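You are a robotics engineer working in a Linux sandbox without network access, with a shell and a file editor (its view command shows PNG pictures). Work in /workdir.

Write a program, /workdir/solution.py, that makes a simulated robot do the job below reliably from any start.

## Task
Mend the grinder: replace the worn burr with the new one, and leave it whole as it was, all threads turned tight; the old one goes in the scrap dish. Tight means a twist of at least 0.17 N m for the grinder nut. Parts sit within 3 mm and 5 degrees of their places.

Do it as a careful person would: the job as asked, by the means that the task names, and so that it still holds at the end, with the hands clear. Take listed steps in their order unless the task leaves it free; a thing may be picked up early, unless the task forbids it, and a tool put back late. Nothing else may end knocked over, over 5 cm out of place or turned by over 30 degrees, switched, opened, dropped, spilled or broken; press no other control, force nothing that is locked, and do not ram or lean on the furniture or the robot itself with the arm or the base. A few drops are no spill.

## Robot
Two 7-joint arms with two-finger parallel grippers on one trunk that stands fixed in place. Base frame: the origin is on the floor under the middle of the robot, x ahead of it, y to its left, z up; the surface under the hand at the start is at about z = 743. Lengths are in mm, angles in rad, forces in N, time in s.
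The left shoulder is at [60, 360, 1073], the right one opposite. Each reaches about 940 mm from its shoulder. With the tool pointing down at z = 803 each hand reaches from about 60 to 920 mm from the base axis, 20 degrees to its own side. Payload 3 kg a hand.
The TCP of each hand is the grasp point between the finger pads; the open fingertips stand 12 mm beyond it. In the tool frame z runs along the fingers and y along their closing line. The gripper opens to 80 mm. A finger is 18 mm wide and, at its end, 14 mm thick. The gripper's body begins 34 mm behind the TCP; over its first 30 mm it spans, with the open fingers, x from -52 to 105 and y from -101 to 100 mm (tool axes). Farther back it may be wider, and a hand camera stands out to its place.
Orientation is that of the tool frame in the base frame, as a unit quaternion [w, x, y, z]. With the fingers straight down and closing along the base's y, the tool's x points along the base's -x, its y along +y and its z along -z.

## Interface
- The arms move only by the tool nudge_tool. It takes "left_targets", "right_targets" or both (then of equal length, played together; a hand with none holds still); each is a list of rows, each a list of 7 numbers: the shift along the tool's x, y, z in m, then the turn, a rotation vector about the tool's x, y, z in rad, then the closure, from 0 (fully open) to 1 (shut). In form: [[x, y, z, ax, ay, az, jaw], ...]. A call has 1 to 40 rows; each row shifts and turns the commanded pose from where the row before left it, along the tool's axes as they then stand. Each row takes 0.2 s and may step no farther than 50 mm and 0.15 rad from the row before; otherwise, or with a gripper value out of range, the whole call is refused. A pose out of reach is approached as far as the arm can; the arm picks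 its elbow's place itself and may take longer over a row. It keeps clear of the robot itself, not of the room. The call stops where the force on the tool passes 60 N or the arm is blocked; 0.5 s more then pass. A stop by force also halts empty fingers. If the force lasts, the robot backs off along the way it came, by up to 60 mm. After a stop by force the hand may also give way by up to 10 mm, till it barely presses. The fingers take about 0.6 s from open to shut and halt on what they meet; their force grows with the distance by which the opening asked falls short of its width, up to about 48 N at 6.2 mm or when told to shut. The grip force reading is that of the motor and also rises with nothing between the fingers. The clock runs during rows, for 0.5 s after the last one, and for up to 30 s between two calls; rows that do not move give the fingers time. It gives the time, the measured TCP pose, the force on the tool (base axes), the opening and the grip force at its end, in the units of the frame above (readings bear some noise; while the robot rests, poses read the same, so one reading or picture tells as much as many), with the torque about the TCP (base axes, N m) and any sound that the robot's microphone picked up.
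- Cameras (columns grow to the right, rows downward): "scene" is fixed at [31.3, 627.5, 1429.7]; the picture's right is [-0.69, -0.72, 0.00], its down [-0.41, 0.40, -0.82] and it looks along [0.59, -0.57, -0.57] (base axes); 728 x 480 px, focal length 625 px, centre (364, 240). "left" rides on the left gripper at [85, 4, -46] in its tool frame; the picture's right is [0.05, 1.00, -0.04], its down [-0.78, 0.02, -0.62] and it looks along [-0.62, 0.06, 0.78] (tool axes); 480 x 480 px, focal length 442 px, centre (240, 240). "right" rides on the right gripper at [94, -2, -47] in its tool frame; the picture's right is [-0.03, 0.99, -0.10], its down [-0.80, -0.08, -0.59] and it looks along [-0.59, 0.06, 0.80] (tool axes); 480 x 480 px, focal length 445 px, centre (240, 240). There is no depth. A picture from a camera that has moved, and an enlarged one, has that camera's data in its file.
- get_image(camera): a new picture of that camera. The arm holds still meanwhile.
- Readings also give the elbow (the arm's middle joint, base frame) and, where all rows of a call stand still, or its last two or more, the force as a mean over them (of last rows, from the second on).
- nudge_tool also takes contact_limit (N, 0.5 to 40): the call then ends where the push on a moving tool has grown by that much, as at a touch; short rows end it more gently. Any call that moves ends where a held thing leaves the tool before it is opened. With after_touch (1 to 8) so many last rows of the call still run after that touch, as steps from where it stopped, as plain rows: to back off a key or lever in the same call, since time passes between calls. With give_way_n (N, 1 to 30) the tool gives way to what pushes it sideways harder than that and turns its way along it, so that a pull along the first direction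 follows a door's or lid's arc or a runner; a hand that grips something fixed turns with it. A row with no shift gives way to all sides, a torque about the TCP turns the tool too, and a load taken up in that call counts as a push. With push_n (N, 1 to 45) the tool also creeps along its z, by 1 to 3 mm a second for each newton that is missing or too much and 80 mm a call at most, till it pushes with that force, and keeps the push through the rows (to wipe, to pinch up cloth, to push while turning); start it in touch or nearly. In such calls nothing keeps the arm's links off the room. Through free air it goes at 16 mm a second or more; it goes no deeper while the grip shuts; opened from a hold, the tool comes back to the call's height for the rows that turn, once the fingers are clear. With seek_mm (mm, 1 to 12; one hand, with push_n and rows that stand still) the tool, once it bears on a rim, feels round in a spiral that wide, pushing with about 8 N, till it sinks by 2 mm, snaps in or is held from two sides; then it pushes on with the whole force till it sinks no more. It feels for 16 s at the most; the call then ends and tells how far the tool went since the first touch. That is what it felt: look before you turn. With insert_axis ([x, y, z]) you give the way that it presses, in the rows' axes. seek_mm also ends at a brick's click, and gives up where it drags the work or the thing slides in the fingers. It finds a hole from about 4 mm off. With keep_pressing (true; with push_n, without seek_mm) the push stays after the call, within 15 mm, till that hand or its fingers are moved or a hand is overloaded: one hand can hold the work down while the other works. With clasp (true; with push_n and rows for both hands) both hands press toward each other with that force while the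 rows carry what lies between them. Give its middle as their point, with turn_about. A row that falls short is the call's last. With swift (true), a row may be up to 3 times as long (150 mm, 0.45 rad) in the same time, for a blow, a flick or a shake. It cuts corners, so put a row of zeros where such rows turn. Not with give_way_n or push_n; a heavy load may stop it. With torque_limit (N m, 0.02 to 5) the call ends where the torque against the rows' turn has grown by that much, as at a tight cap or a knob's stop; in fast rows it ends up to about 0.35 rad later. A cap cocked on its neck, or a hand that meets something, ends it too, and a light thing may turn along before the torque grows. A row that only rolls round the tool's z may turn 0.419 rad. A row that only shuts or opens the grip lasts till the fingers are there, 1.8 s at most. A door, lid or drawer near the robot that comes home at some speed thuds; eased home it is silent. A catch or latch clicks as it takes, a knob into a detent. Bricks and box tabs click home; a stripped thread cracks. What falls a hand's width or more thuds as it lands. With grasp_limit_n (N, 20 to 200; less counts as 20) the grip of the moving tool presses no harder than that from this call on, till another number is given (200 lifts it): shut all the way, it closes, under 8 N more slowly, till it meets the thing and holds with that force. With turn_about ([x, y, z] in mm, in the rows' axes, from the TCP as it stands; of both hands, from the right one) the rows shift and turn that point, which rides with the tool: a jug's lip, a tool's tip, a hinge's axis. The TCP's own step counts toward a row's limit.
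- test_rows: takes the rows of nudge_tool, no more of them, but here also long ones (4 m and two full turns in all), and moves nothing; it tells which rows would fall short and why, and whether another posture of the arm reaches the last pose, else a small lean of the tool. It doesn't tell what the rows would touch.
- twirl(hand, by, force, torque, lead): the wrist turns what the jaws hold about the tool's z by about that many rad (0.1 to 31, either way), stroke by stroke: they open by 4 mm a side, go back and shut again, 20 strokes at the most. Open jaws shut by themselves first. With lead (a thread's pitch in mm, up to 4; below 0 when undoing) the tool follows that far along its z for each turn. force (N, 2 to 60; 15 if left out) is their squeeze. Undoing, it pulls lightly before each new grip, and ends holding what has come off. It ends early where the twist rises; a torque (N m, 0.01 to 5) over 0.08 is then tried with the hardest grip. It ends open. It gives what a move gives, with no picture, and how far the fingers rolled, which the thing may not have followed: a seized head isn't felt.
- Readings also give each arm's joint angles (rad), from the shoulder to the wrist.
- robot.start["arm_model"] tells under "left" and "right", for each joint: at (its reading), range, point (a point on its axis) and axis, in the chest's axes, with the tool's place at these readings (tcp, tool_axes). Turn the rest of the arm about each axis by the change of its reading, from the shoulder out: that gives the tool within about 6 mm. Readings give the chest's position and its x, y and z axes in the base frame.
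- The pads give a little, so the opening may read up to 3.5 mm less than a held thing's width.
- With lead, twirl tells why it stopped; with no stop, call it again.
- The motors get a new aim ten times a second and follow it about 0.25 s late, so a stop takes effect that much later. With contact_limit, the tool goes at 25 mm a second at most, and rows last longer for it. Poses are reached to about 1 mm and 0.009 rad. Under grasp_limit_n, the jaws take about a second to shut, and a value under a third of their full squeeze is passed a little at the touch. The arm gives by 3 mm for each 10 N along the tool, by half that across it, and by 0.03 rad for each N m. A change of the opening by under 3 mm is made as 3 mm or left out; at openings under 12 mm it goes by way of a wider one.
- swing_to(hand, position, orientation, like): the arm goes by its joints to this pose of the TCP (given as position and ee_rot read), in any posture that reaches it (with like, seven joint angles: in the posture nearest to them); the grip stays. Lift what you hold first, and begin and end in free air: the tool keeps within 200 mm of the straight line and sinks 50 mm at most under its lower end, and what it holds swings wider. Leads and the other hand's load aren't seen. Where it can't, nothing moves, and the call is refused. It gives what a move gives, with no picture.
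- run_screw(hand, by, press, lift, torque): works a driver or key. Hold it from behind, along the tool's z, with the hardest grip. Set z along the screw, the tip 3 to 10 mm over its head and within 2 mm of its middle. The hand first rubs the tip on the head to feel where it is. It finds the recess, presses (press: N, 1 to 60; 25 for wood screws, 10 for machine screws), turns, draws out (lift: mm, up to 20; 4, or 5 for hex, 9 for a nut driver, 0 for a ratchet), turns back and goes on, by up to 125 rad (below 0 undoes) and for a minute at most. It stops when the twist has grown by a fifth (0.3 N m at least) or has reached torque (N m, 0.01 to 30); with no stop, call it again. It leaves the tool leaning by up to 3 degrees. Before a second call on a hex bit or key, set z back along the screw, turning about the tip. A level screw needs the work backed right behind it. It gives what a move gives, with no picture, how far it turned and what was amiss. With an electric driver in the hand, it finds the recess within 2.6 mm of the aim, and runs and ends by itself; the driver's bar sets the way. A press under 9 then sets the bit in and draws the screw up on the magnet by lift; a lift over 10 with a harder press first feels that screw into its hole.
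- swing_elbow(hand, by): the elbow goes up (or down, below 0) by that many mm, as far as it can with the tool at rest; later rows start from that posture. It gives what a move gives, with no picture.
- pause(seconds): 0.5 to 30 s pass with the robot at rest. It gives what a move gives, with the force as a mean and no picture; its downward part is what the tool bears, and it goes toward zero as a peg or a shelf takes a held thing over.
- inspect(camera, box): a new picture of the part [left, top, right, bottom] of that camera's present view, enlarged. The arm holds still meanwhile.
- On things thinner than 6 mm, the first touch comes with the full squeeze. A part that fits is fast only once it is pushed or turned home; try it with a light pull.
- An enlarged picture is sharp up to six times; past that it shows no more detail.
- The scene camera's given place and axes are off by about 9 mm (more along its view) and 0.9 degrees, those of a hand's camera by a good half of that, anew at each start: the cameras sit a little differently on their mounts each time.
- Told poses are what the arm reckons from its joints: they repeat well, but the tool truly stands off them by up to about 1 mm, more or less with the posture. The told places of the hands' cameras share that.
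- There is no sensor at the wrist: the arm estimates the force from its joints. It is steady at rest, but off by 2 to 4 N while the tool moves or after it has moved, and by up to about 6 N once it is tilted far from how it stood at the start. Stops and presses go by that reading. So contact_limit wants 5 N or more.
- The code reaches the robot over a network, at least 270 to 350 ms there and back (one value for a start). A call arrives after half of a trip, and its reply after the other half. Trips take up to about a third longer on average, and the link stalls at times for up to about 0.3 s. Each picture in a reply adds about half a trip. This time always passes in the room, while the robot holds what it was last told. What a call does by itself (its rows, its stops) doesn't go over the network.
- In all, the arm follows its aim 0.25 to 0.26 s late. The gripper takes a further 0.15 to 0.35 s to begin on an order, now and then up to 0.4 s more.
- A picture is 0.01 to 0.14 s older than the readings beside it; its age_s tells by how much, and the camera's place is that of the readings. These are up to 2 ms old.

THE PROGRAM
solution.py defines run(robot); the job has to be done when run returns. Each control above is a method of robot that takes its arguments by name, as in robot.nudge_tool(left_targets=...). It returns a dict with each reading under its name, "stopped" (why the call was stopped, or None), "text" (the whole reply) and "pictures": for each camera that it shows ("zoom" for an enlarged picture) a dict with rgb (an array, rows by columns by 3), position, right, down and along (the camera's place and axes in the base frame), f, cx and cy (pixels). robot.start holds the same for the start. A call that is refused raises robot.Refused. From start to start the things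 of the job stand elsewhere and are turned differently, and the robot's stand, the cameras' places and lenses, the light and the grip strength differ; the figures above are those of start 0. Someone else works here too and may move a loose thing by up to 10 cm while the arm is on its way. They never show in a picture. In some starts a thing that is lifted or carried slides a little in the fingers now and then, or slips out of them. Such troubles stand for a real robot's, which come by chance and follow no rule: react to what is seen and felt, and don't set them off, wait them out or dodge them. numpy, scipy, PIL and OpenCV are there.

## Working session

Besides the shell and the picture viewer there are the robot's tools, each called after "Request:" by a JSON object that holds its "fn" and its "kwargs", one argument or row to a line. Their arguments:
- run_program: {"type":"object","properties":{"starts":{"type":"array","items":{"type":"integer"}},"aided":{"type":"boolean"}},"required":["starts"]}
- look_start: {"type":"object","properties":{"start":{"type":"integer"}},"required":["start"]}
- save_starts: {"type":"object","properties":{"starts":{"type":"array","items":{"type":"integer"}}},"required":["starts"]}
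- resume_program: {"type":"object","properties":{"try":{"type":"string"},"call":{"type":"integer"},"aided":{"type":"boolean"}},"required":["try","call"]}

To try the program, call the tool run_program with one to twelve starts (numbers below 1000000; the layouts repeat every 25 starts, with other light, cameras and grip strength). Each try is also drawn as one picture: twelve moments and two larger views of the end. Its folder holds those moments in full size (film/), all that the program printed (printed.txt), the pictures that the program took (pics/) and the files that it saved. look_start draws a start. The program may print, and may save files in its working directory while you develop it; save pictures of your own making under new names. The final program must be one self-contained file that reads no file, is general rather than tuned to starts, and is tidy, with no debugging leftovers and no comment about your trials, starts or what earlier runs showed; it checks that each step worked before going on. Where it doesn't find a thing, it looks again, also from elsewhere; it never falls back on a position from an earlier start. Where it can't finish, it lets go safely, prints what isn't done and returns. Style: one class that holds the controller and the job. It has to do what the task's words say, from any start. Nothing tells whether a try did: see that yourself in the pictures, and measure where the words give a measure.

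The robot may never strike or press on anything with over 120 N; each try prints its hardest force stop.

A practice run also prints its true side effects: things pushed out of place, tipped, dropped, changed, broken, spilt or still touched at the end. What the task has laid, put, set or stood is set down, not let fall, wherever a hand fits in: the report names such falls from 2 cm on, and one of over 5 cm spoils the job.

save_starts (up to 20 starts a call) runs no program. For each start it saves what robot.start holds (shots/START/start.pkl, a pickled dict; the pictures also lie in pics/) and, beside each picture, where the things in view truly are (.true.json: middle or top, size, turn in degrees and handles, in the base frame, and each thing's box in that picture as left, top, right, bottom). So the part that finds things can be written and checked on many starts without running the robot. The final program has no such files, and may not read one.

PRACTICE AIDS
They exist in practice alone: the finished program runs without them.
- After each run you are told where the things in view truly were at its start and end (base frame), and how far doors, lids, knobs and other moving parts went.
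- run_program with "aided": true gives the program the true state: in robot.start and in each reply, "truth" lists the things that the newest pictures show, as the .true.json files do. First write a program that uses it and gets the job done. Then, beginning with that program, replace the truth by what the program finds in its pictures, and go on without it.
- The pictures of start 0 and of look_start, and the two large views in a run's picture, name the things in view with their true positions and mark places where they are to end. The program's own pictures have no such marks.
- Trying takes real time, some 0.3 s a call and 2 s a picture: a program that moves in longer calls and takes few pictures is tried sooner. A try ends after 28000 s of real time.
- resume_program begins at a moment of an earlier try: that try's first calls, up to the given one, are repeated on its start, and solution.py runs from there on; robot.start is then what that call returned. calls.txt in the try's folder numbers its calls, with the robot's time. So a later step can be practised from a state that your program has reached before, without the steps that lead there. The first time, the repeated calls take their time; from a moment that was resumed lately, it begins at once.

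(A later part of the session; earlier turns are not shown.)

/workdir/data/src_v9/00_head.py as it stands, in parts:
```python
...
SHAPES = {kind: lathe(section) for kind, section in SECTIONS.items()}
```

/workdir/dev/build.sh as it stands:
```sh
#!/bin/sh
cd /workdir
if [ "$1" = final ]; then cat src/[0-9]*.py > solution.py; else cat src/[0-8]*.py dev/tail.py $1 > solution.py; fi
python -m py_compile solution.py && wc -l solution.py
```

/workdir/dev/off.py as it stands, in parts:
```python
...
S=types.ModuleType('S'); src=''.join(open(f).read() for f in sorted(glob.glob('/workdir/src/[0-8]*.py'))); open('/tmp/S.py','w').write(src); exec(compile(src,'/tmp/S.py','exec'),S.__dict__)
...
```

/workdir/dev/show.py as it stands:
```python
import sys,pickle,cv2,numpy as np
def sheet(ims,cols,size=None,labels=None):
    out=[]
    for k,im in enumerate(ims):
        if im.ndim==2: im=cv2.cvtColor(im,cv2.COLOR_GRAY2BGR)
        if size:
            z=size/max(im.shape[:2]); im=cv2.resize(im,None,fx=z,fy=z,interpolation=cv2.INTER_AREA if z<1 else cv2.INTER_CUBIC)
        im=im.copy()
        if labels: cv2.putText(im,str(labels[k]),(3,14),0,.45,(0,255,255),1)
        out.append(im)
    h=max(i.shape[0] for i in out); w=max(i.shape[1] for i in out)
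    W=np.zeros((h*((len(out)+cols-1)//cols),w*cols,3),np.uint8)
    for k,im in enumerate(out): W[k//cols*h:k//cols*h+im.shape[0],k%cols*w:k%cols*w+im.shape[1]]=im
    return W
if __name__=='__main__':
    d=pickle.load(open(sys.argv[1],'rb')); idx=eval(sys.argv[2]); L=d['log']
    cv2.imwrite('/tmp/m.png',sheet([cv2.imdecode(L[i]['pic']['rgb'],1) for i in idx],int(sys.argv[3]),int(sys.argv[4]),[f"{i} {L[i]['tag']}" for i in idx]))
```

Request:
{"fn": "run_program", "kwargs": {
  "starts": [174,175,176,177,178,179,180,181,182,183,184,185]
}}

```text
start 174: the program ran to its end; ended at 914 s after 367 calls; force stops 0; side effects: none; picture: runs/055_start174/film.png
truly, at the start (base frame, mm): grinder foot middle [534.0, -74.0, 809.0], turned -121.0 degrees; burr middle [420.0, 31.0, 743.0], turned -50.0 degrees; grinder barrel middle [534.0, -74.0, 797.0], turned -121.0 degrees; grinder head middle [534.0, -74.0, 857.0], turned -121.0 degrees; grinder nut middle [534.0, -74.0, 886.0], turned -121.0 degrees; mill scrap top [639.0, 84.0, 734.0], turned -56.0 degrees; scrap dish middle [639.0, 84.0, 736.0], turned -56.0 degrees; spares dish middle [435.0, 29.0, 736.0], turned -85.0 degrees
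truly, at the end (base frame, mm): grinder foot middle [535.0, -76.0, 809.0], turned -118.0 degrees; grinder barrel middle [535.0, -78.0, 797.0], turned -109.0 degrees; grinder head middle [536.0, -77.0, 857.0], turned -109.0 degrees; grinder nut middle [535.0, -76.0, 886.0], turned -142.0 degrees; worn burr middle [639.0, 83.0, 743.0], turned -84.0 degrees; mill scrap top [639.0, 84.0, 734.0], turned -56.0 degrees; scrap dish middle [639.0, 84.0, 736.0], turned -56.0 degrees; spares dish middle [435.0, 29.0, 736.0], turned -85.0 degrees
The grinder is mended.

start 175: the program ran to its end; ended at 883 s after 358 calls; force stops 0; side effects: none; picture: runs/055_start175/film.png
truly, at the start (base frame, mm): grinder foot middle [401.0, 61.0, 821.0], turned -144.0 degrees; burr middle [390.0, 204.0, 756.0], turned -31.0 degrees; grinder barrel middle [401.0, 61.0, 810.0], turned -144.0 degrees; grinder head middle [401.0, 61.0, 870.0], turned -144.0 degrees; grinder nut middle [401.0, 61.0, 899.0], turned -78.0 degrees; mill scrap top [549.0, 132.0, 747.0], turned -172.0 degrees; spares dish middle [388.0, 219.0, 749.0], turned -82.0 degrees; scrap dish middle [549.0, 132.0, 749.0], turned -172.0 degrees; box leaflet middle [923.0, -260.0, 880.0], turned -80.0 degrees; grinder leaflet middle [848.0, 169.0, 880.0], turned -80.0 degrees
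truly, at the end (base frame, mm): grinder foot middle [402.0, 60.0, 821.0], turned -143.0 degrees; grinder barrel middle [401.0, 61.0, 809.0], turned -134.0 degrees; grinder head middle [402.0, 61.0, 870.0], turned -132.0 degrees; grinder nut middle [402.0, 60.0, 898.0], turned -117.0 degrees; worn burr middle [546.0, 136.0, 756.0], turned -119.0 degrees; mill scrap top [549.0, 132.0, 747.0], turned -172.0 degrees; scrap dish middle [549.0, 132.0, 749.0], turned -172.0 degrees; spares dish middle [388.0, 219.0, 749.0], turned -82.0 degrees
The grinder is mended.

start 176: the program ran to its end; ended at 828 s after 358 calls; force stops 0; side effects: none; picture: runs/055_start176/film.png
truly, at the start (base frame, mm): grinder foot middle [500.0, -80.0, 819.0], turned -54.0 degrees; burr middle [501.0, 41.0, 757.0], turned 162.0 degrees; grinder barrel middle [500.0, -80.0, 808.0], turned -54.0 degrees; grinder head middle [500.0, -80.0, 866.0], turned -54.0 degrees; grinder nut middle [500.0, -80.0, 894.0], turned -55.0 degrees; mill scrap top [688.0, 22.0, 748.0], turned 73.0 degrees; spares dish middle [523.0, 45.0, 750.0], turned -94.0 degrees
truly, at the end (base frame, mm): grinder foot middle [501.0, -83.0, 819.0], turned -54.0 degrees; burr middle [501.0, -83.0, 772.0], turned 79.0 degrees; grinder barrel middle [502.0, -83.0, 808.0], turned -43.0 degrees; grinder head middle [501.0, -84.0, 866.0], turned -43.0 degrees; grinder nut middle [501.0, -83.0, 893.0], turned -39.0 degrees; worn burr middle [688.0, 21.0, 757.0], turned -65.0 degrees; mill scrap top [689.0, 22.0, 748.0], turned 73.0 degrees; spares dish middle [523.0, 45.0, 750.0], turned -94.0 degrees; scrap dish middle [689.0, 22.0, 750.0], turned 73.0 degrees
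The grinder is mended.

start 177: the program ran to its end; ended at 921 s after 357 calls; force stops 0; side effects: none; picture: runs/055_start177/film.png
truly, at the start (base frame, mm): grinder foot middle [584.0, -169.0, 817.0], turned -107.0 degrees; burr middle [371.0, -23.0, 751.0], turned 140.0 degrees; grinder barrel middle [584.0, -169.0, 805.0], turned -107.0 degrees; grinder head middle [584.0, -169.0, 866.0], turned -107.0 degrees; grinder nut middle [584.0, -169.0, 894.0], turned -107.0 degrees; mill scrap top [593.0, -24.0, 741.0], turned -140.0 degrees; scrap dish middle [593.0, -24.0, 743.0], turned -140.0 degrees
truly, at the end (base frame, mm): grinder foot middle [584.0, -172.0, 817.0], turned -106.0 degrees; grinder barrel middle [585.0, -173.0, 805.0], turned -96.0 degrees; grinder head middle [585.0, -173.0, 866.0], turned -95.0 degrees; grinder nut middle [584.0, -172.0, 894.0], turned -107.0 degrees; worn burr middle [594.0, -23.0, 751.0], turned -42.0 degrees; mill scrap top [593.0, -24.0, 741.0], turned -140.0 degrees; grinder leaflet middle [842.0, -198.0, 864.0], turned -95.0 degrees; scrap dish middle [593.0, -24.0, 743.0], turned -140.0 degrees
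The grinder is mended.

start 178: the program ran to its end; ended at 881 s after 360 calls; force stops 0; side effects: none; picture: runs/055_start178/film.png
truly, at the start (base frame, mm): grinder foot middle [531.0, -129.0, 831.0], turned -122.0 degrees; burr middle [455.0, 15.0, 763.0], turned 172.0 degrees; grinder barrel middle [531.0, -129.0, 819.0], turned -122.0 degrees; grinder head middle [531.0, -129.0, 881.0], turned -122.0 degrees; grinder nut middle [531.0, -129.0, 911.0], turned -122.0 degrees; mill scrap top [695.0, -181.0, 753.0], turned -69.0 degrees; spares dish middle [484.0, 18.0, 755.0], turned -106.0 degrees
truly, at the end (base frame, mm): grinder foot middle [533.0, -132.0, 831.0], turned -123.0 degrees; grinder barrel middle [532.0, -133.0, 819.0], turned -112.0 degrees; grinder head middle [533.0, -133.0, 881.0], turned -112.0 degrees; grinder nut middle [533.0, -132.0, 911.0], turned -116.0 degrees; worn burr middle [697.0, -178.0, 763.0], turned -123.0 degrees; mill scrap top [695.0, -181.0, 753.0], turned -69.0 degrees; spares dish middle [484.0, 18.0, 755.0], turned -106.0 degrees; scrap dish middle [695.0, -181.0, 755.0], turned -69.0 degrees
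The grinder is mended.

start 179: the program ran to its end; ended at 944 s after 389 calls; force stops 0; side effects: none; picture: runs/055_start179/film.png
truly, at the start (base frame, mm): grinder foot middle [585.0, -84.0, 828.0], turned -28.0 degrees; burr middle [422.0, -7.0, 762.0], turned 58.0 degrees; grinder barrel middle [585.0, -84.0, 817.0], turned -28.0 degrees; grinder head middle [585.0, -84.0, 877.0], turned -28.0 degrees; grinder nut middle [585.0, -84.0, 906.0], turned -173.0 degrees; mill scrap top [686.0, 59.0, 753.0], turned -60.0 degrees; spares dish middle [439.0, 5.0, 755.0], turned -62.0 degrees; scrap dish middle [686.0, 59.0, 755.0], turned -60.0 degrees
truly, at the end (base frame, mm): grinder foot middle [583.0, -86.0, 828.0], turned -26.0 degrees; grinder barrel middle [582.0, -86.0, 817.0], turned -15.0 degrees; grinder head middle [582.0, -86.0, 877.0], turned -22.0 degrees; grinder nut middle [583.0, -86.0, 906.0], turned -33.0 degrees; worn burr middle [684.0, 61.0, 762.0], turned -138.0 degrees; mill scrap top [685.0, 59.0, 753.0], turned -60.0 degrees; spares dish middle [439.0, 5.0, 755.0], turned -62.0 degrees; scrap dish middle [685.0, 59.0, 755.0], turned -60.0 degrees
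Trying again: the head is not where it was.
The grinder is mended.

start 180: the program ran to its end; ended at 854 s after 358 calls; force stops 0; side effects: none; picture: runs/055_start180/film.png
truly, at the start (base frame, mm): grinder foot middle [433.0, 46.0, 815.0], turned -160.0 degrees; burr middle [427.0, 172.0, 753.0], turned -108.0 degrees; grinder barrel middle [433.0, 46.0, 804.0], turned -160.0 degrees; grinder head middle [433.0, 46.0, 862.0], turned -160.0 degrees; grinder nut middle [433.0, 46.0, 891.0], turned 86.0 degrees; mill scrap top [581.0, 90.0, 744.0], turned -50.0 degrees; spares dish middle [417.0, 159.0, 746.0], turned -68.0 degrees; scrap dish middle [581.0, 90.0, 746.0], turned -50.0 degrees
truly, at the end (base frame, mm): grinder foot middle [433.0, 44.0, 815.0], turned -160.0 degrees; grinder barrel middle [433.0, 42.0, 804.0], turned -147.0 degrees; grinder head middle [433.0, 43.0, 862.0], turned -147.0 degrees; grinder nut middle [433.0, 44.0, 889.0], turned 160.0 degrees; worn burr middle [581.0, 89.0, 753.0], turned -176.0 degrees; mill scrap top [581.0, 91.0, 744.0], turned -50.0 degrees; spares dish middle [417.0, 159.0, 746.0], turned -68.0 degrees; scrap dish middle [581.0, 91.0, 746.0], turned -50.0 degrees
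The grinder is mended.

start 181: the program ran to its end; ended at 904 s after 363 calls; force stops 0; side effects: none; picture: runs/055_start181/film.png
truly, at the start (base frame, mm): grinder foot middle [764.0, -15.0, 821.0], turned -74.0 degrees; burr middle [457.0, 2.0, 757.0], turned 104.0 degrees; grinder barrel middle [764.0, -15.0, 809.0], turned -74.0 degrees; grinder head middle [764.0, -15.0, 869.0], turned -74.0 degrees; grinder nut middle [764.0, -15.0, 897.0], turned -74.0 degrees; mill scrap top [615.0, -33.0, 748.0], turned -75.0 degrees; box leaflet middle [950.0, -475.0, 881.0], turned -89.0 degrees; scrap dish middle [615.0, -33.0, 750.0], turned -75.0 degrees
truly, at the end (base frame, mm): grinder foot middle [764.0, -21.0, 821.0], turned -75.0 degrees; grinder barrel middle [764.0, -23.0, 809.0], turned -60.0 degrees; grinder head middle [764.0, -22.0, 869.0], turned -66.0 degrees; grinder nut middle [764.0, -21.0, 896.0], turned -97.0 degrees; worn burr middle [614.0, -33.0, 757.0], turned -65.0 degrees; mill scrap top [615.0, -33.0, 748.0], turned -75.0 degrees; scrap dish middle [615.0, -33.0, 750.0], turned -75.0 degrees; grinder leaflet middle [946.0, -40.0, 881.0], turned -89.0 degrees; spares dish middle [456.0, 27.0, 750.0], turned -130.0 degrees
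The grinder is mended.

start 182: the program ran to its end; ended at 882 s after 357 calls; force stops 0; side effects: none; picture: runs/055_start182/film.png
truly, at the start (base frame, mm): grinder foot middle [477.0, 57.0, 824.0], turned -114.0 degrees; burr middle [317.0, 22.0, 761.0], turned -19.0 degrees; grinder barrel middle [477.0, 57.0, 813.0], turned -114.0 degrees; grinder head middle [477.0, 57.0, 871.0], turned -114.0 degrees; grinder nut middle [477.0, 57.0, 900.0], turned 96.0 degrees; mill scrap top [515.0, 201.0, 752.0], turned -75.0 degrees; box leaflet middle [878.0, -322.0, 879.0], turned -81.0 degrees; scrap dish middle [515.0, 201.0, 754.0], turned -75.0 degrees; grinder leaflet middle [779.0, 107.0, 879.0], turned -84.0 degrees
truly, at the end (base frame, mm): grinder foot middle [480.0, 56.0, 824.0], turned -114.0 degrees; burr middle [640.0, -464.0, 761.0], turned -49.0 degrees; grinder barrel middle [547.0, -345.0, 794.0], turned -152.0 degrees; grinder head middle [460.0, -189.0, 769.0], turned -125.0 degrees; grinder nut middle [580.0, -159.0, 756.0], turned -138.0 degrees; worn burr middle [513.0, 202.0, 761.0], turned -74.0 degrees; mill scrap top [515.0, 201.0, 752.0], turned -75.0 degrees; scrap dish middle [515.0, 201.0, 754.0], turned -75.0 degrees; grinder leaflet middle [779.0, 107.0, 879.0], turned -84.0 degrees
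Trying again: the new burr does not go onto the shaft.
Trying again: the hand did not get at the new burr.
Trying again: the hand did not get at the new burr.
Trying again: the hand did not get at the new burr.
Trying again: the hand did not get at the new burr.
Trying again: the hand did not get at the new burr.
Trying again: the hand did not get at the new burr.
Trying again: the hand did not get at the new burr.
Trying again: the hand did not get at the new burr.
Trying again: the hand did not get at the new burr.
Trying again: the hand did not get at the new burr.
Trying again: the hand did not get at the new burr.
Trying again: the hand did not get at the new burr.
Trying again: the hand did not get at the new burr.
Trying again: the hand did not get at the new burr.
Trying again: the hand did not get at the new burr.
Giving up: it did not work in several tries. Not done: put on the new burr, put on the barrel, put on the head, put on the nut, scrap the worn burr.

start 183: the program ran to its end; ended at 1046 s after 441 calls; force stops 0; side effects: none; picture: runs/055_start183/film.png
truly, at the start (base frame, mm): grinder foot middle [435.0, -60.0, 827.0], turned -118.0 degrees; burr middle [350.0, 141.0, 761.0], turned -74.0 degrees; grinder barrel middle [435.0, -60.0, 815.0], turned -118.0 degrees; grinder head middle [435.0, -60.0, 876.0], turned -118.0 degrees; grinder nut middle [435.0, -60.0, 906.0], turned 31.0 degrees; mill scrap top [535.0, 123.0, 752.0], turned -95.0 degrees; box leaflet middle [762.0, -432.0, 885.0], turned -93.0 degrees; grinder leaflet middle [809.0, 5.0, 885.0], turned -92.0 degrees
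truly, at the end (base frame, mm): grinder foot middle [437.0, -63.0, 827.0], turned -59.0 degrees; grinder barrel middle [437.0, -63.0, 815.0], turned -109.0 degrees; grinder head middle [437.0, -63.0, 876.0], turned -138.0 degrees; grinder nut middle [437.0, -63.0, 904.0], turned -79.0 degrees; worn burr middle [537.0, 123.0, 761.0], turned -65.0 degrees; mill scrap top [535.0, 123.0, 752.0], turned -95.0 degrees; scrap dish middle [535.0, 123.0, 754.0], turned -95.0 degrees; spares dish middle [357.0, 114.0, 754.0], turned -99.0 degrees
Trying again: the nut slipped out of the fingers.
Trying again: the head is not where it was.
Trying again: the head slipped out of the fingers.
The grinder is mended.

start 184: the program ran to its end; ended at 823 s after 342 calls; force stops 0; side effects: none; picture: runs/055_start184/film.png
truly, at the start (base frame, mm): grinder foot middle [658.0, -89.0, 814.0], turned -34.0 degrees; burr middle [565.0, 49.0, 749.0], turned -24.0 degrees; grinder barrel middle [658.0, -89.0, 802.0], turned -34.0 degrees; grinder head middle [658.0, -89.0, 862.0], turned -34.0 degrees; grinder nut middle [658.0, -89.0, 891.0], turned -34.0 degrees; mill scrap top [773.0, 24.0, 740.0], turned -73.0 degrees; spares dish middle [570.0, 35.0, 742.0], turned -69.0 degrees
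truly, at the end (base frame, mm): grinder foot middle [658.0, -91.0, 814.0], turned -35.0 degrees; burr middle [659.0, -92.0, 765.0], turned -7.0 degrees; grinder barrel middle [659.0, -93.0, 802.0], turned -16.0 degrees; grinder head middle [658.0, -92.0, 862.0], turned -19.0 degrees; grinder nut middle [658.0, -91.0, 890.0], turned -75.0 degrees; worn burr middle [773.0, 23.0, 749.0], turned -18.0 degrees; mill scrap top [773.0, 24.0, 740.0], turned -73.0 degrees; spares dish middle [570.0, 35.0, 742.0], turned -69.0 degrees; scrap dish middle [773.0, 24.0, 742.0], turned -73.0 degrees
The grinder is mended.

start 185: the program ran to its end; ended at 912 s after 364 calls; force stops 0; side effects: none; picture: runs/055_start185/film.png
truly, at the start (base frame, mm): grinder foot middle [501.0, 32.0, 825.0], turned -81.0 degrees; burr middle [401.0, 138.0, 760.0], turned -119.0 degrees; grinder barrel middle [501.0, 32.0, 813.0], turned -81.0 degrees; grinder head middle [501.0, 32.0, 873.0], turned -81.0 degrees; grinder nut middle [501.0, 32.0, 903.0], turned -163.0 degrees; mill scrap top [558.0, 223.0, 750.0], turned 105.0 degrees; scrap dish middle [558.0, 223.0, 752.0], turned 105.0 degrees; grinder leaflet middle [860.0, 222.0, 884.0], turned -78.0 degrees; box leaflet middle [949.0, -203.0, 884.0], turned -78.0 degrees; spares dish middle [424.0, 132.0, 752.0], turned -66.0 degrees
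truly, at the end (base frame, mm): grinder foot middle [503.0, 29.0, 825.0], turned -80.0 degrees; grinder barrel middle [503.0, 29.0, 813.0], turned -70.0 degrees; grinder head middle [503.0, 29.0, 873.0], turned -64.0 degrees; grinder nut middle [503.0, 29.0, 902.0], turned -63.0 degrees; worn burr middle [560.0, 225.0, 760.0], turned -42.0 degrees; mill scrap top [558.0, 224.0, 750.0], turned 105.0 degrees; spares dish middle [424.0, 132.0, 752.0], turned -66.0 degrees; scrap dish middle [558.0, 224.0, 752.0], turned 105.0 degrees
The grinder is mended.
```

```bash
cd /workdir; awk 'NR>165{printf "%s:%s:%s  ", $1,$2,substr($4,1,3)} NR>165&&NR%12==0{print ""}' runs/055_start182/calls.txt | head -12; cat dev/seq.py; ls runs/055_start182/pics | wc -l
```

```text
166:427.5:nud  167:427.9:get  168:428.6:tes  
169:430.0:nud  170:433.3:nud  171:433.6:get  172:434.4:tes  173:436.2:nud  174:436.6:get  175:437.3:tes  176:438.8:nud  177:442.8:nud  178:443.2:get  179:444.1:tes  180:451.6:nud  
181:452.0:get  182:453.6:nud  183:454.0:get  184:457.4:nud  185:463.2:nud  186:463.8:tes  187:467.2:nud  188:469.8:nud  189:471.0:nud  190:472.5:nud  191:473.8:nud  192:475.2:nud  
193:476.7:nud  194:478.2:nud  195:479.6:nud  196:481.1:nud  197:482.6:nud  198:484.1:nud  199:485.8:nud  200:487.3:nud  201:489.0:nud  202:490.5:nud  203:492.1:nud  204:493.6:nud  
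205:495.5:nud  206:497.0:nud  207:498.5:nud  208:500.0:nud  209:501.4:nud  210:503.8:tes  211:505.2:nud  212:514.1:nud  213:523.0:nud  214:531.8:nud  215:532.9:nud  216:535.7:nud  
217:537.0:nud  218:538.2:nud  219:540.2:nud  220:540.8:tes  221:545.4:nud  222:545.8:get  223:546.6:tes  224:549.9:nud  225:557.2:nud  226:557.5:get  227:559.3:nud  228:562.7:nud  
229:563.2:tes  230:567.3:nud  231:567.7:get  232:568.5:tes  233:572.1:nud  234:579.4:nud  235:579.7:get  236:581.5:nud  237:585.0:nud  238:585.5:tes  239:589.6:nud  240:589.9:get  
241:590.7:tes  242:594.0:nud  243:601.3:nud  244:601.6:get  245:603.4:nud  246:606.9:nud  247:607.4:tes  248:611.4:nud  249:611.8:get  250:612.6:tes  251:615.9:nud  252:623.2:nud  
253:623.6:get  254:625.4:nud  255:628.8:nud  256:629.3:tes  257:633.3:nud  258:633.7:get  259:634.5:tes  260:638.6:nud  261:645.9:nud  262:646.3:get  263:648.8:nud  264:652.2:nud  
265:652.7:tes  266:656.7:nud  267:657.1:get  268:657.9:tes  269:661.2:nud  270:668.5:nud  271:668.8:get  272:670.6:nud  273:674.0:nud  274:674.5:tes  275:679.3:nud  276:679.7:get  
277:680.5:tes  278:684.5:nud  279:692.0:nud  280:692.4:get  281:694.9:nud  282:698.3:nud  283:698.8:tes  284:702.9:nud  285:703.3:get  286:704.2:tes  287:707.5:nud  288:714.7:nud  
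289:715.1:get  290:716.9:nud  291:720.3:nud  292:720.8:tes  293:725.0:nud  294:725.3:get  295:726.1:tes  296:729.5:nud  297:736.7:nud  298:737.1:get  299:738.8:nud  300:742.3:nud  
from off import *
# seq.py RUN t0 t1: the hand pictures of a time span -> pics/pp.png
r=sys.argv[1]; P=pictures(r); T={int(l.split()[0]):float(l.split()[1]) for l in open(folder(r)+'/calls.txt') if l[0].isdigit()}
ims=[]
for k,f in P.items():
    if float(sys.argv[2])<T[k]<float(sys.argv[3]):
        im=cv2.resize(cv2.imread(f),(220,220),interpolation=cv2.INTER_AREA); cv2.putText(im,f'#{k} {T[k]:.0f}s',(5,16),0,.5,(0,255,255),1); ims.append(im)
ims=ims[:30]
while len(ims)%6: ims.append(ims[0]*0)
cv2.imwrite('/workdir/pics/pp.png',np.vstack([np.hstack(ims[i:i+6]) for i in range(0,len(ims),6)]))
136
```

View /workdir/runs/055_start182/film.png

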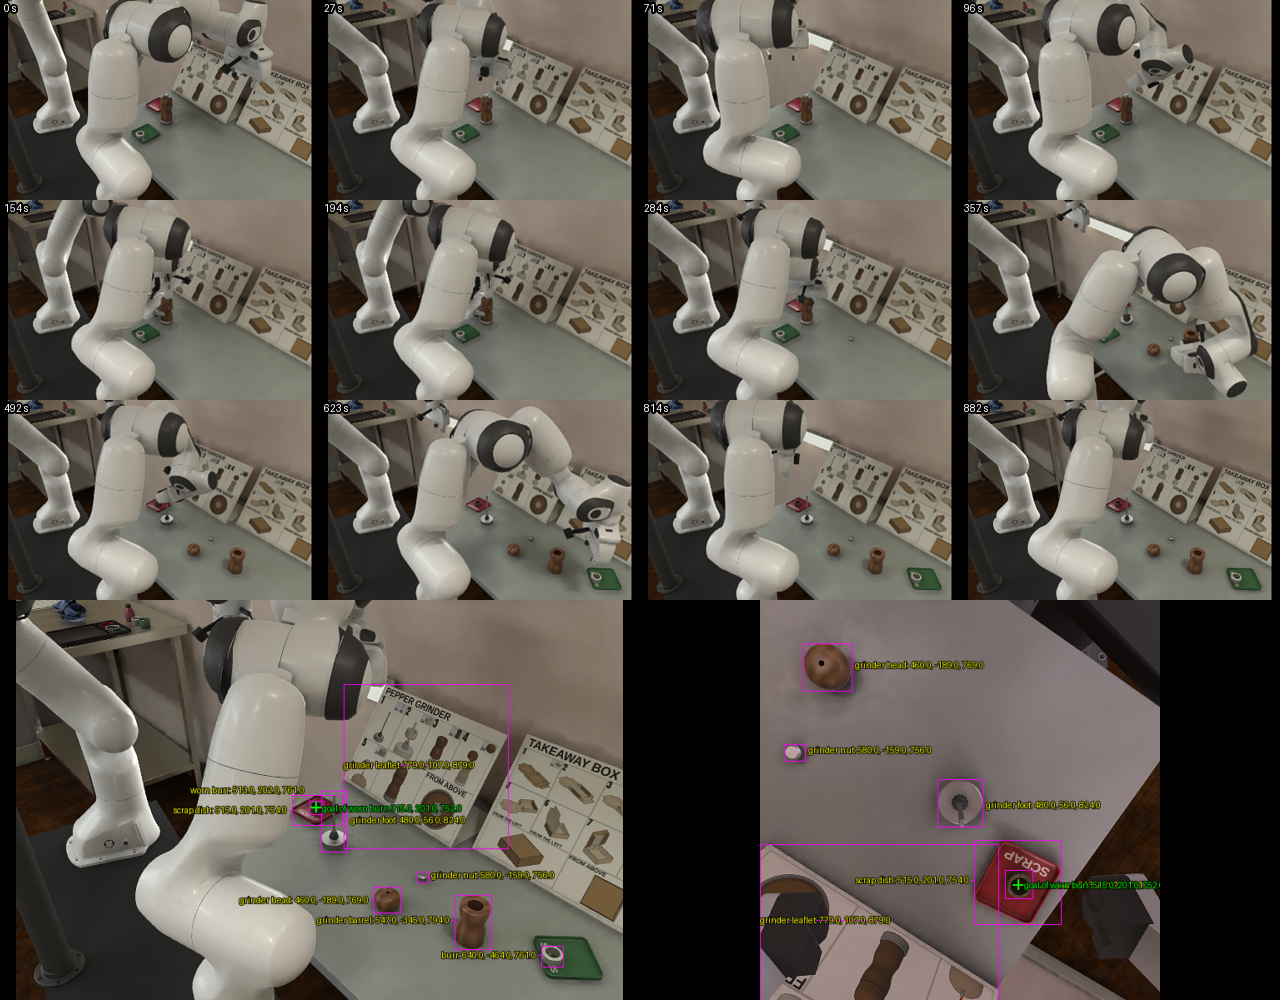

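```bash
cd /workdir/dev && cat pp.py; python pp.py 055_start182#174 055_start182#178 055_start182#181 055_start182#183 055_start182#222 055_start182#226
```

```text
from off import *
ims=[]
for a in sys.argv[1:]:
    r,n=a.split('#'); P=pictures(r); k=min(P,key=lambda k:abs(k-int(n))); im=cv2.imread(P[k]); cv2.putText(im,f'{r[-3:]}#{k}',(5,20),0,.6,(0,255,255),2); ims.append(cv2.resize(im,(400,400),interpolation=cv2.INTER_AREA))
while len(ims)%3: ims.append(ims[0]*0)
cv2.imwrite('/workdir/pics/pp.png',np.vstack([np.hstack(ims[i:i+3]) for i in range(0,len(ims),3)]))
```

View /workdir/pics/pp.png

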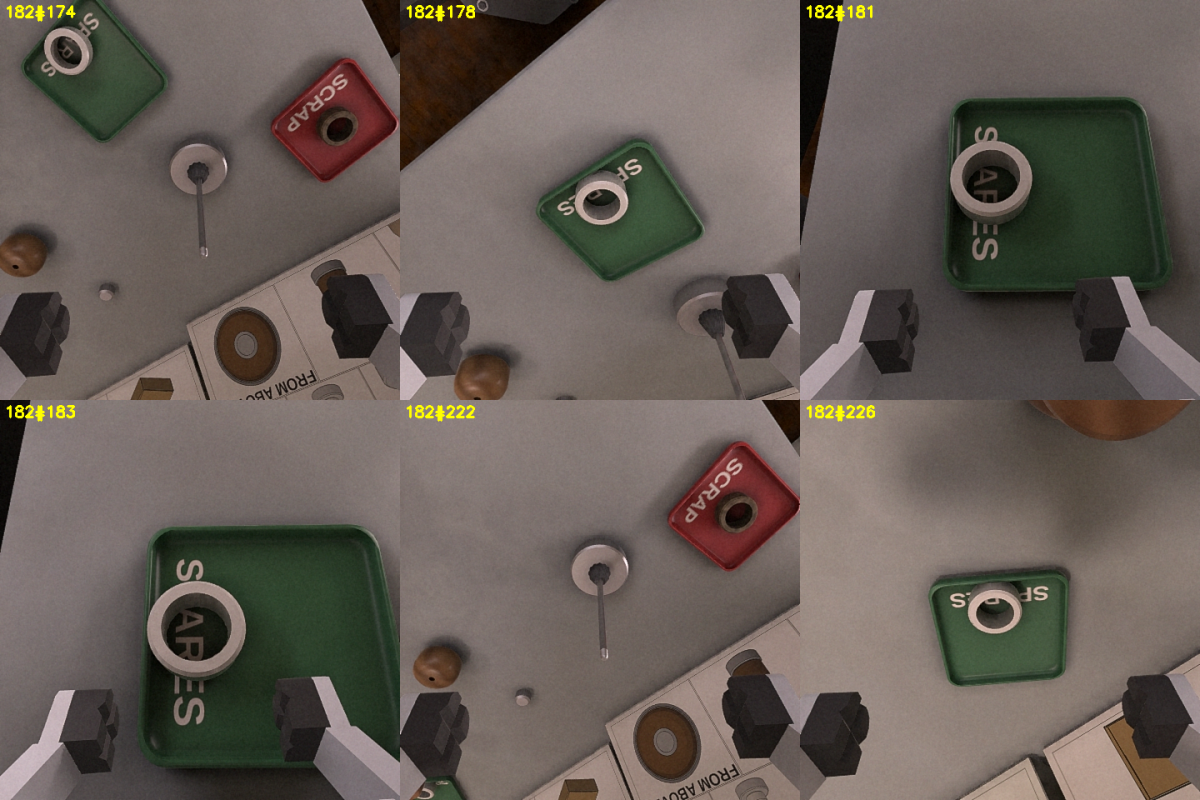

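```bash
cd /workdir; cat dev/fake.py | head -40; dev/build.sh
```

```text
"""planner smoke test: ideal robot, no pictures"""
import sys,json; sys.path.insert(0,'/workdir/dev')
from off import *
from scipy.spatial.transform import Rotation
DEG=S.DEG;UP=S.UP
class Fake:
    class Refused(Exception): pass
    def __init__(s,st):
        s.start=st; s.s={k:v for k,v in st.items() if k!='pictures'}; s.s['text']=''; s.s['stopped']=None; s.P={}
        for h in ('left','right'):
            w,x,y,z=st[h+'_ee_rot']; s.P[h]=[np.array(st[h+'_position'],float),Rotation.from_quat([x,y,z,w]).as_matrix(),np.pi*S.SIDE[h]]
    def test_rows(s,**k):
        assert len(list(k.values())[0])<=40,len(list(k.values())[0]); return dict(text='ok')
    def pause(s,**k): return s.s
    def nudge_tool(s,**k):
        h='left' if 'left_targets' in k else 'right'; rows=k[h+'_targets']; p,R,hd=s.P[h]; assert 1<=len(rows)<=40; json.dumps(k)
        for r in rows:
            assert np.linalg.norm(r[:3])<=.05 and np.linalg.norm(r[3:6])<=(.419 if r[3]==r[4]==0 else .15) and 0<=r[6]<=1,r
            p=p+R@r[:3]*1000; R=R@S.rotation(r[3:6]); a=np.arctan2(R[0,1],-R[1,1]); hd+=(a-hd+np.pi)%(2*np.pi)-np.pi
        s.P[h]=[p,R,hd]; q=Rotation.from_matrix(R).as_quat(); b=np.arctan2(p[1]+360*S.SIDE[h],p[0]-60)
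        s.s=dict(s.s); s.s.update({h+'_position':p,h+'_ee_rot':[q[3],*q[:3]],h+'_joint angles':[0]*6+[np.pi-S.SIDE[h]*(hd-b)],'time_s':s.s['time_s']+.2*len(rows)+.85})
        m=s.m; near=min(m.things.values(),key=lambda t:np.linalg.norm(t.base+t.axis*S.GRASP.get(t.kind,999)-p),default=None)
        s.s[h+'_opening']=max(80*(1-rows[-1][6]),m.held.width if m.held and h=='right' else m.width(near.kind) if near else 0)
        s.s['stopped']='torque' if 'torque_limit' in k and p[2]<m.table+152.5*m.scale+15 else None
        import traceback
        if traceback.extract_stack()[-4].name=='screw_on' and rows[-1][2]<0: s.s['right_position']=p-UP*3
        return s.s
class M(S.GrinderMender):
    def look(s): return types.SimpleNamespace()
    def spot(s,*a,**k): return True
    def agreement(s,*a): return 1
    def spot_dishes(s,v): return list(s.dishes)
    def hunt(s,name): s.things[name]=s.truth.pop(name); del s.lost[name]
    def rel(s,g): return f"h{(g[3]-s.from_shoulder('right',g)[0])/DEG:.0f} d{g[4]/DEG:.0f} z{g[2]-s.table:.0f} s{s.strain(g):.1f}"
    def close_on(s,name,g): s.out.append(f"P {name[:4]} "+s.rel(g)); super().close_on(name,g)
    def let_go(s,part):
        if not s.on_shaft(part): s.out.append(f"R {(part.base-s.things['foot'].base)[:2].astype(int)} "+s.rel(s.here())+f" t{np.degrees(np.arccos(s.carried(s.here()).axis[2].clip(-1,1))):.0f}")
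        super().let_go(part)
    def get_bearings(s): pass
    def find_dish(s,n): s.look_at(s.dishes[n].middle,340,(100,60)); return s.dishes[n]
1621 solution.py
```

Request:
{"fn": "run_program", "kwargs": {
  "starts": [182,183],
  "aided": true
}}

```text
start 182: the program ran to its end; ended at 997 s after 404 calls; force stops 0; side effects: none; picture: runs/056_start182/film.png
truly, at the start (base frame, mm): grinder foot middle [477.0, 57.0, 824.0], turned -114.0 degrees; burr middle [317.0, 22.0, 761.0], turned -19.0 degrees; grinder barrel middle [477.0, 57.0, 813.0], turned -114.0 degrees; grinder head middle [477.0, 57.0, 871.0], turned -114.0 degrees; grinder nut middle [477.0, 57.0, 900.0], turned 96.0 degrees; mill scrap top [515.0, 201.0, 752.0], turned -75.0 degrees; box leaflet middle [878.0, -322.0, 879.0], turned -81.0 degrees; scrap dish middle [515.0, 201.0, 754.0], turned -75.0 degrees; grinder leaflet middle [779.0, 107.0, 879.0], turned -84.0 degrees
truly, at the end (base frame, mm): grinder foot middle [480.0, 53.0, 824.0], turned -113.0 degrees; grinder barrel middle [480.0, 52.0, 813.0], turned -105.0 degrees; grinder head middle [480.0, 53.0, 871.0], turned -105.0 degrees; grinder nut middle [480.0, 53.0, 899.0], turned -150.0 degrees; worn burr middle [518.0, 204.0, 761.0], turned -68.0 degrees; mill scrap top [515.0, 201.0, 752.0], turned -75.0 degrees; spares dish middle [399.0, 106.0, 754.0], turned -58.0 degrees; scrap dish middle [515.0, 201.0, 754.0], turned -75.0 degrees; grinder leaflet middle [779.0, 107.0, 879.0], turned -84.0 degrees
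Trying again: the new burr sticks on the shaft.
The grinder is mended.

start 183: the program ran to its end; ended at 865 s after 356 calls; force stops 0; side effects: none; picture: runs/056_start183/film.png
truly, at the start (base frame, mm): grinder foot middle [435.0, -60.0, 827.0], turned -118.0 degrees; burr middle [350.0, 141.0, 761.0], turned -74.0 degrees; grinder barrel middle [435.0, -60.0, 815.0], turned -118.0 degrees; grinder head middle [435.0, -60.0, 876.0], turned -118.0 degrees; grinder nut middle [435.0, -60.0, 906.0], turned 31.0 degrees; mill scrap top [535.0, 123.0, 752.0], turned -95.0 degrees; box leaflet middle [762.0, -432.0, 885.0], turned -93.0 degrees; grinder leaflet middle [809.0, 5.0, 885.0], turned -92.0 degrees
truly, at the end (base frame, mm): grinder foot middle [436.0, -62.0, 827.0], turned -119.0 degrees; grinder barrel middle [437.0, -61.0, 815.0], turned -110.0 degrees; grinder head middle [437.0, -62.0, 876.0], turned -107.0 degrees; grinder nut middle [436.0, -62.0, 904.0], turned -62.0 degrees; worn burr middle [538.0, 126.0, 761.0], turned -94.0 degrees; mill scrap top [535.0, 123.0, 752.0], turned -95.0 degrees; scrap dish middle [535.0, 123.0, 754.0], turned -95.0 degrees; spares dish middle [357.0, 114.0, 754.0], turned -99.0 degrees
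The grinder is mended.
```

```bash
cd /workdir && cp data/solution_v9.py solution.py
```

```text
(no output)
```

```bash
cd /workdir && cmp solution.py data/solution_v9.py; grep -n '== ' runs/056_start182/log.txt | cut -c1-60; awk '/== put_on new burr/{f=1} /== put_on barrel/{f=0} f' runs/056_start182/log.txt | sed 's/ J \[[^]]*\]//; s/ Tz [-0-9.]*//; s/stopped in row.*//' | cut -c1-170 | head -70
```

```text
1:#0 0s == prepare new burr
28:#45 82s == lay_aside nut
90:#100 267s == lay_aside nut
95:#101 267s == lay_aside head
119:#118 306s == lay_aside head
124:#119 306s == lay_aside barrel
153:#140 366s == lay_aside barrel
158:#141 366s == scrap worn burr
190:#166 442s == scrap worn burr
199:#173 450s == put_on new burr
307:#222 565s == put_on new burr
342:#246 637s == put_on new burr
346:#247 637s == put_on barrel
375:#268 686s == put_on barrel
379:#269 686s == put_on head
404:#287 722s == put_on head
408:#288 722s == put_on nut
549:#391 974s == put_on nut
553:#392 974s == scrap worn burr
#173 450s == put_on new burr
#175 453s       . follow>go r 5 [397.6  97.0 277.7] [151  85] e [ 0.7  0.7 -0.2] F [ 1.3 -1.1  0.1] op 79.8 
#176 453s     spot True 0.7 foot [477.7  55.2 823.9] tilt 0 err [-0.3 -0.8 -0.1] truetilt 0
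#176 453s    find_stack -> 
#178 455s       . follow>go r 3 [320.2  61.9 204.5] [154  85] e [-0.4 -0.1 -0.1] F [2.9 0.3 3.8] op 79.8 
#179 459s       . follow>go r 16 [270.2  38.7 156.5] [156  85] e [ 0.7 -0.2  0.5] F [ 1.4 -0.3  3.8] op 79.8 
#180 459s    spot_dishes -> []
#180 459s     spot True 0.89 new burr [317.1  21.7 761.0] tilt 1 err [ 0.1 -0.3  0.0] truetilt 0
#180 459s    find new burr -> new burr [317.1  21.7 761.0] tilt 1 err [ 0.1 -0.3  0.0] truetilt 0
#182 468s       . follow>go r 33 [328.4 -35.9  66.8] [101  38] e [ 0.1  0.4 -0.3] F [0.5 1.3 4.1] op 48.8 
#183 468s     spot True 0.88 new burr [316.8  21.6 761.0] tilt 1 err [-0.2 -0.4  0.0] truetilt 0
#184 470s       . close_on>go r 3 [322.7 -10.7  45.9] [101  38] e [-0.3 -0.1 -0.6] F [3.7 0.5 2.8] op 48.8 
#185 470s     spot True 0.91 new burr [317.1  21.9 761.0] tilt 1 err [ 0.1 -0.1  0.0] truetilt 0
#186 474s       . close_on>creep r 11 [316.7  21.9  21.5] [101  38] e [-0.4  0.1  0.5] F [ 0.6 -2.0  3.6] op 48.8 
#187 480s     TRUE burr [319.0, 22.0, 761.0] tilt 0 yaw -19.0
#187 480s     TRUE spares dish [348.0, 27.0, 754.0] tilt 0 yaw -81.0
#187 480s       . close_on>grip r 1 [317.1  21.8  21.6] [101  38] e [0.0 0.0 0.6] F [ 0.8 -1.6  3.5] op 38.9 
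#187 480s    pick new burr -> True
#189 483s     TRUE grinder foot [520.0, 47.0, 829.0] tilt 31 yaw -110.0
#189 483s     TRUE burr [481.0, 47.0, 935.0] tilt 6 yaw 10.0
#189 483s     TRUE spares dish [501.0, 45.0, 903.0] tilt 31 yaw -97.0
#189 483s       . follow>go r 12 [478.1  54.6 197.6] [105  38] e [ 0.4 -0.4 -0.0] F [-0.7  0.3 -0.1] op 35.9 
#190 487s     TRUE grinder foot [497.0, 59.0, 830.0] tilt 15 yaw -110.0
#190 487s     TRUE burr [479.0, 48.0, 884.0] tilt 6 yaw 9.0
#190 487s     TRUE spares dish [399.0, 107.0, 757.0] tilt 1 yaw -58.0
#190 487s       . feel_down>creep r 14 [476.7  55.5 146.0] [105  38] e [-1.0  0.4  1.3] F [ 1.4 -0.6  3.3] op 35.9 
#191 492s     TRUE grinder foot [521.0, 64.0, 829.0] tilt 32 yaw -106.0
#191 492s     TRUE burr [481.0, 47.0, 814.0] tilt 17 yaw 8.0
#191 492s     TRUE spares dish [399.0, 106.0, 754.0] tilt 0 yaw -58.0
#191 492s       . slide_on>creep r 19 [478.9  51.2  78.4] [105  22] e [0.0 0.7 2.1] F [1.0 1.3 6.8] op 35.9 
#192 493s     TRUE grinder foot [525.0, 65.0, 828.0] tilt 35 yaw -106.0
#192 493s     TRUE burr [481.0, 46.0, 808.0] tilt 17 yaw 8.0
#192 493s       . feel_down>creep r 10 [478.9  50.9  72.6] [105  22] e [0.0 0.0 0.0] F [1.5 0.3 1.4] op 35.6 STOP 
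#193 494s     TRUE grinder foot [521.0, 64.0, 829.0] tilt 32 yaw -107.0
#193 494s     TRUE burr [480.0, 47.0, 813.0] tilt 17 yaw 8.0
#193 494s       . feel_down>go r 2 [478.0  50.8  76.8] [105  22] e [-0.9  0.3  1.2] F [ 2.2 -0.4 -0.4] op 35.6 
#194 496s     TRUE grinder foot [523.0, 65.0, 828.0] tilt 33 yaw -106.0
#194 496s     TRUE burr [480.0, 46.0, 811.0] tilt 17 yaw 8.0
#194 496s       . feel_down>creep r 11 [478.7  51.1  74.9] [105  22] e [0.0 0.0 0.0] F [0.3 0.3 1.6] op 35.6 STOP 
#195 497s     TRUE grinder foot [521.0, 64.0, 829.0] tilt 31 yaw -107.0
#195 497s     TRUE burr [480.0, 47.0, 813.0] tilt 17 yaw 8.0
#195 497s       . feel_down>go r 2 [478.1  51.5  77.8] [105  22] e [-0.4 -0.8 -0.1] F [1.0 1.1 0.0] op 35.6 
#196 499s       . feel_down>creep r 11 [478.5  52.1  75.9] [105  22] e [0.0 0.0 0.0] F [0.4 1.0 0.5] op 35.6 STOP 
#197 500s     TRUE grinder foot [521.0, 61.0, 829.0] tilt 32 yaw -106.0
#197 500s     TRUE burr [481.0, 44.0, 814.0] tilt 17 yaw 8.0
#197 500s       . feel_down>go r 2 [479.3  48.9  78.3] [105  22] e [-0.1  0.1 -0.6] F [-0.3  2.4  0.4] op 35.6 
#198 501s     TRUE grinder foot [523.0, 65.0, 828.0] tilt 33 yaw -106.0
#198 501s     TRUE burr [481.0, 44.0, 811.0] tilt 17 yaw 8.0
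#198 501s       . feel_down>creep r 11 [478.7  48.8  74.9] [105  22] e [0.0 0.0 0.0] F [-0.4  0.4  2.2] op 35.6 STOP 
#199 503s     TRUE grinder foot [519.0, 64.0, 829.0] tilt 30 yaw -107.0
#199 503s     TRUE burr [479.0, 45.0, 814.0] tilt 17 yaw 8.0
#199 503s       . feel_down>go r 2 [477.8  49.3  78.6] [105  22] e [ 0.7 -0.8  0.7] F [0.3 1.1 1.3] op 35.6 
#200 504s     TRUE burr [479.0, 45.0, 812.0] tilt 17 yaw 8.0
#200 504s       . feel_down>creep r 11 [477.3  50.0  76.4] [105  22] e [0.0 0.0 0.0] F [0.4 1.0 1.1] op 35.6 STOP 
#201 505s     TRUE grinder foot [523.0, 65.0, 828.0] tilt 33 yaw -106.0
#201 505s     TRUE burr [483.0, 46.0, 815.0] tilt 17 yaw 8.0
#201 505s       . feel_down>go r 2 [481.1  50.5  79.3] [105  22] e [ 0.4 -0.5 -0.1] F [-1.3  1.1  2.3] op 35.6 
#202 507s     TRUE grinder foot [528.0, 66.0, 827.0] tilt 37 yaw -105.0
#202 507s     TRUE burr [483.0, 47.0, 809.0] tilt 17 yaw 8.0
#202 507s       . feel_down>creep r 11 [481.4  51.2  73.0] [105  22] e [0.0 0.0 0.0] F [0.5 1.0 4.1] op 35.6 STOP 
#203 508s     TRUE grinder foot [518.0, 66.0, 829.0] tilt 30 yaw -108.0
#203 508s     TRUE burr [478.0, 47.0, 812.0] tilt 17 yaw 8.0
#203 508s       . feel_down>go r 2 [475.9  51.5  76.0] [105  22] e [-0.7 -0.3 -0.0] F [ 0.2 -0.5  2.9] op 35.6 
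#204 510s     TRUE grinder foot [522.0, 65.0, 829.0] tilt 32 yaw -107.0
#204 510s     TRUE burr [477.0, 47.0, 807.0] tilt 17 yaw 8.0
#204 510s       . feel_down>creep r 10 [475.8  51.8  71.2] [105  22] e [0.0 0.0 0.0] F [-1.9 -0.1  3.0] op 35.6 STOP 
#205 511s     TRUE grinder foot [527.0, 62.0, 828.0] tilt 36 yaw -106.0
#205 511s     TRUE burr [483.0, 45.0, 810.0] tilt 17 yaw 8.0
#205 511s       . feel_down>go r 3 [481.7  49.0  74.6] [105  22] e [ 0.4 -0.1  0.4] F [-2.9  0.1  2.2] op 35.6 
#206 513s       . feel_down>creep r 10 [482.0  49.3  73.1] [105  22] e [0.0 0.0 0.0] F [0.0 0.6 5.6] op 35.6 STOP 
```

```bash
cd /workdir/dev && sed -n 31,70p off.py; cat > gr.py <<'EOF'
from off import *
import re
rows={}
for r in sorted(glob.glob('/workdir/runs/0[345]*')):
    if int(r.split('/')[-1][:3])<33: continue
    try: L=open(r+'/log.txt').read().split('\n')
    except: continue
    sc=[float(l.split()[4]) for l in L if ' END scale' in l]
    if not sc: continue
    for i,l in enumerate(L):
        if 'close_on>grip' in l or 'grip>dropping' in l:
            m=re.search(r'pick (.*?) -> True',L[i+1])
            if not m: continue
            name=m[1]; op=float(re.search(r'op (\S+)',l)[1]); tl=[x for x in L[max(0,i-9):i] if 'spot True' in x and name in x]
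            tilt=float(re.findall(r' tilt (\d+)',tl[-1])[-1]) if tl else 0
            rows.setdefault((name,tilt<8),[]).append((round(op-2*S.SHAPES[name.split()[-1]].radius*sc[0],1),r.split('/')[-1]+l.split()[0]))
for k,v in sorted(rows.items()):
    v.sort(); print(k,len(v),np.percentile([a for a,_ in v],[0,5,50,95,100]),v[:2],v[-4:])
EOF
python gr.py
```

```text
        if sc>0.5: v.error=e; W.append(v)
    m.fit(W,P,[16,14,12,10,8,6,5,4,3,3,2,2,2],shift=(15,15,10),play=(.5,.5,.3),calibrate=True)
    return m,V,L,P
import json,os
def folder(run): return run if os.path.isdir(run) else f'/workdir/runs/{run}'
def pictures(run):
    """call number -> picture file"""
    d=folder(run); calls=[int(l.split()[0]) for l in open(d+'/calls.txt') if 'get_image' in l]
    files=sorted((f for f in glob.glob(d+'/pics/*_right.png') if '000_' not in f),key=lambda f:int(os.path.basename(f).split('_')[0]))
    return dict(sorted(zip(calls[::-1],files[::-1])))
def load(f):
    p={k:np.array(v) if isinstance(v,list) else v for k,v in json.load(open(f[:-4]+'.json')).items()}; p['rgb']=cv2.imread(f)[...,::-1]; return p
def restore(run,call):
    """the mender as it was at the last snapshot before a call, and a function giving views by call number"""
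    d=pickle.load(open(folder(run)+'/state.pkl','rb')); m=S.GrinderMender(types.SimpleNamespace(start=d['start']))
    ks=[k for k in d['saves'] if k<=call]
    if ks: vars(m).update(d['saves'][max(ks)])
    P=pictures(run)
    def V(n):
        p=load(P[n]); v=m.digest(p); v.im=np.ascontiguousarray(p['rgb'][...,::-1]); return v
    return m,V
('barrel', False) 31 [-8.7 -8.6 -6.1  2.2  5.4] [(np.float64(-8.7), '039_start21#174'), (np.float64(-8.7), '039_start21#326')] [(np.float64(-0.9), '033_start2#152'), (np.float64(-0.5), '049_start35#297'), (np.float64(4.9), '049_start35#336'), (np.float64(5.4), '049_start46#311')]
('barrel', True) 206 [-8.8 -8.4 -7.  -0.6 -0.1] [(np.float64(-8.8), '034_start61#226'), (np.float64(-8.7), '035_start68#212')] [(np.float64(-0.2), '033_start14#199'), (np.float64(-0.2), '049_start46#292'), (np.float64(-0.2), '049_start46#337'), (np.float64(-0.1), '034_start64#215')]
('head', False) 15 [-15.7  -15.7   -1.7    0.96   1.1 ] [(np.float64(-15.7), '047_start46#233'), (np.float64(-15.7), '047_start46#251')] [(np.float64(-0.6), '039_start20#146'), (np.float64(-0.1), '047_start3#301'), (np.float64(0.9), '047_start14#263'), (np.float64(1.1), '047_start46#269')]
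('head', True) 221 [-2.4 -2.  -0.6  0.2  0.9] [(np.float64(-2.4), '037_start73#117'), (np.float64(-2.4), '042_start73#117')] [(np.float64(0.4), '033_start14#113'), (np.float64(0.4), '035_start68#258'), (np.float64(0.5), '034_start64#119'), (np.float64(0.9), '033_start15#157')]
('new burr', False) 11 [-21.3  -21.15 -20.4    1.75   1.9 ] [(np.float64(-21.3), '047_start46#325'), (np.float64(-21.0), '047_start3#340')] [(np.float64(-19.4), '047_start14#327'), (np.float64(1.4), '047_start35#421'), (np.float64(1.6), '047_start3#376'), (np.float64(1.9), '047_start46#343')]
('new burr', True) 97 [-2.2  -1.82 -1.2  -0.6   1.9 ] [(np.float64(-2.2), '036_start101#183'), (np.float64(-2.0), '035_start73#187')] [(np.float64(-0.5), '033_start14#177'), (np.float64(-0.5), '034_start64#191'), (np.float64(-0.5), '048_start45#225'), (np.float64(1.9), '056_start182#187')]
('nut', False) 37 [-8.8  -8.8  -1.3   0.62  1.3 ] [(np.float64(-8.8), '049_start3#209'), (np.float64(-8.8), '049_start46#194')] [(np.float64(-0.6), '049_start46#230'), (np.float64(0.5), '047_start35#205'), (np.float64(1.1), '047_start14#193'), (np.float64(1.3), '047_start46#181')]
('nut', True) 125 [-1.7 -1.6 -1.2 -0.7 -0.5] [(np.float64(-1.7), '035_start73#260'), (np.float64(-1.7), '049_start35#156')] [(np.float64(-0.6), '049_start46#175'), (np.float64(-0.6), '049_start46#395'), (np.float64(-0.5), '034_start64#267'), (np.float64(-0.5), '047_start46#127')]
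('worn burr', False) 3 [-1.4  -1.37 -1.1   0.61  0.8 ] [(np.float64(-1.4), '039_start22#214'), (np.float64(-1.1), '048_start29#191')] [(np.float64(-1.4), '039_start22#214'), (np.float64(-1.1), '048_start29#191'), (np.float64(0.8), '048_start47#219')]
('worn burr', True) 93 [-2.2  -1.84 -1.   -0.5  -0.3 ] [(np.float64(-2.2), '054_start163#159'), (np.float64(-1.9), '035_start73#158')] [(np.float64(-0.4), '034_start64#162'), (np.float64(-0.4), '043_start14#187'), (np.float64(-0.3), '039_start17#204'), (np.float64(-0.3), '039_start17#230')]
```

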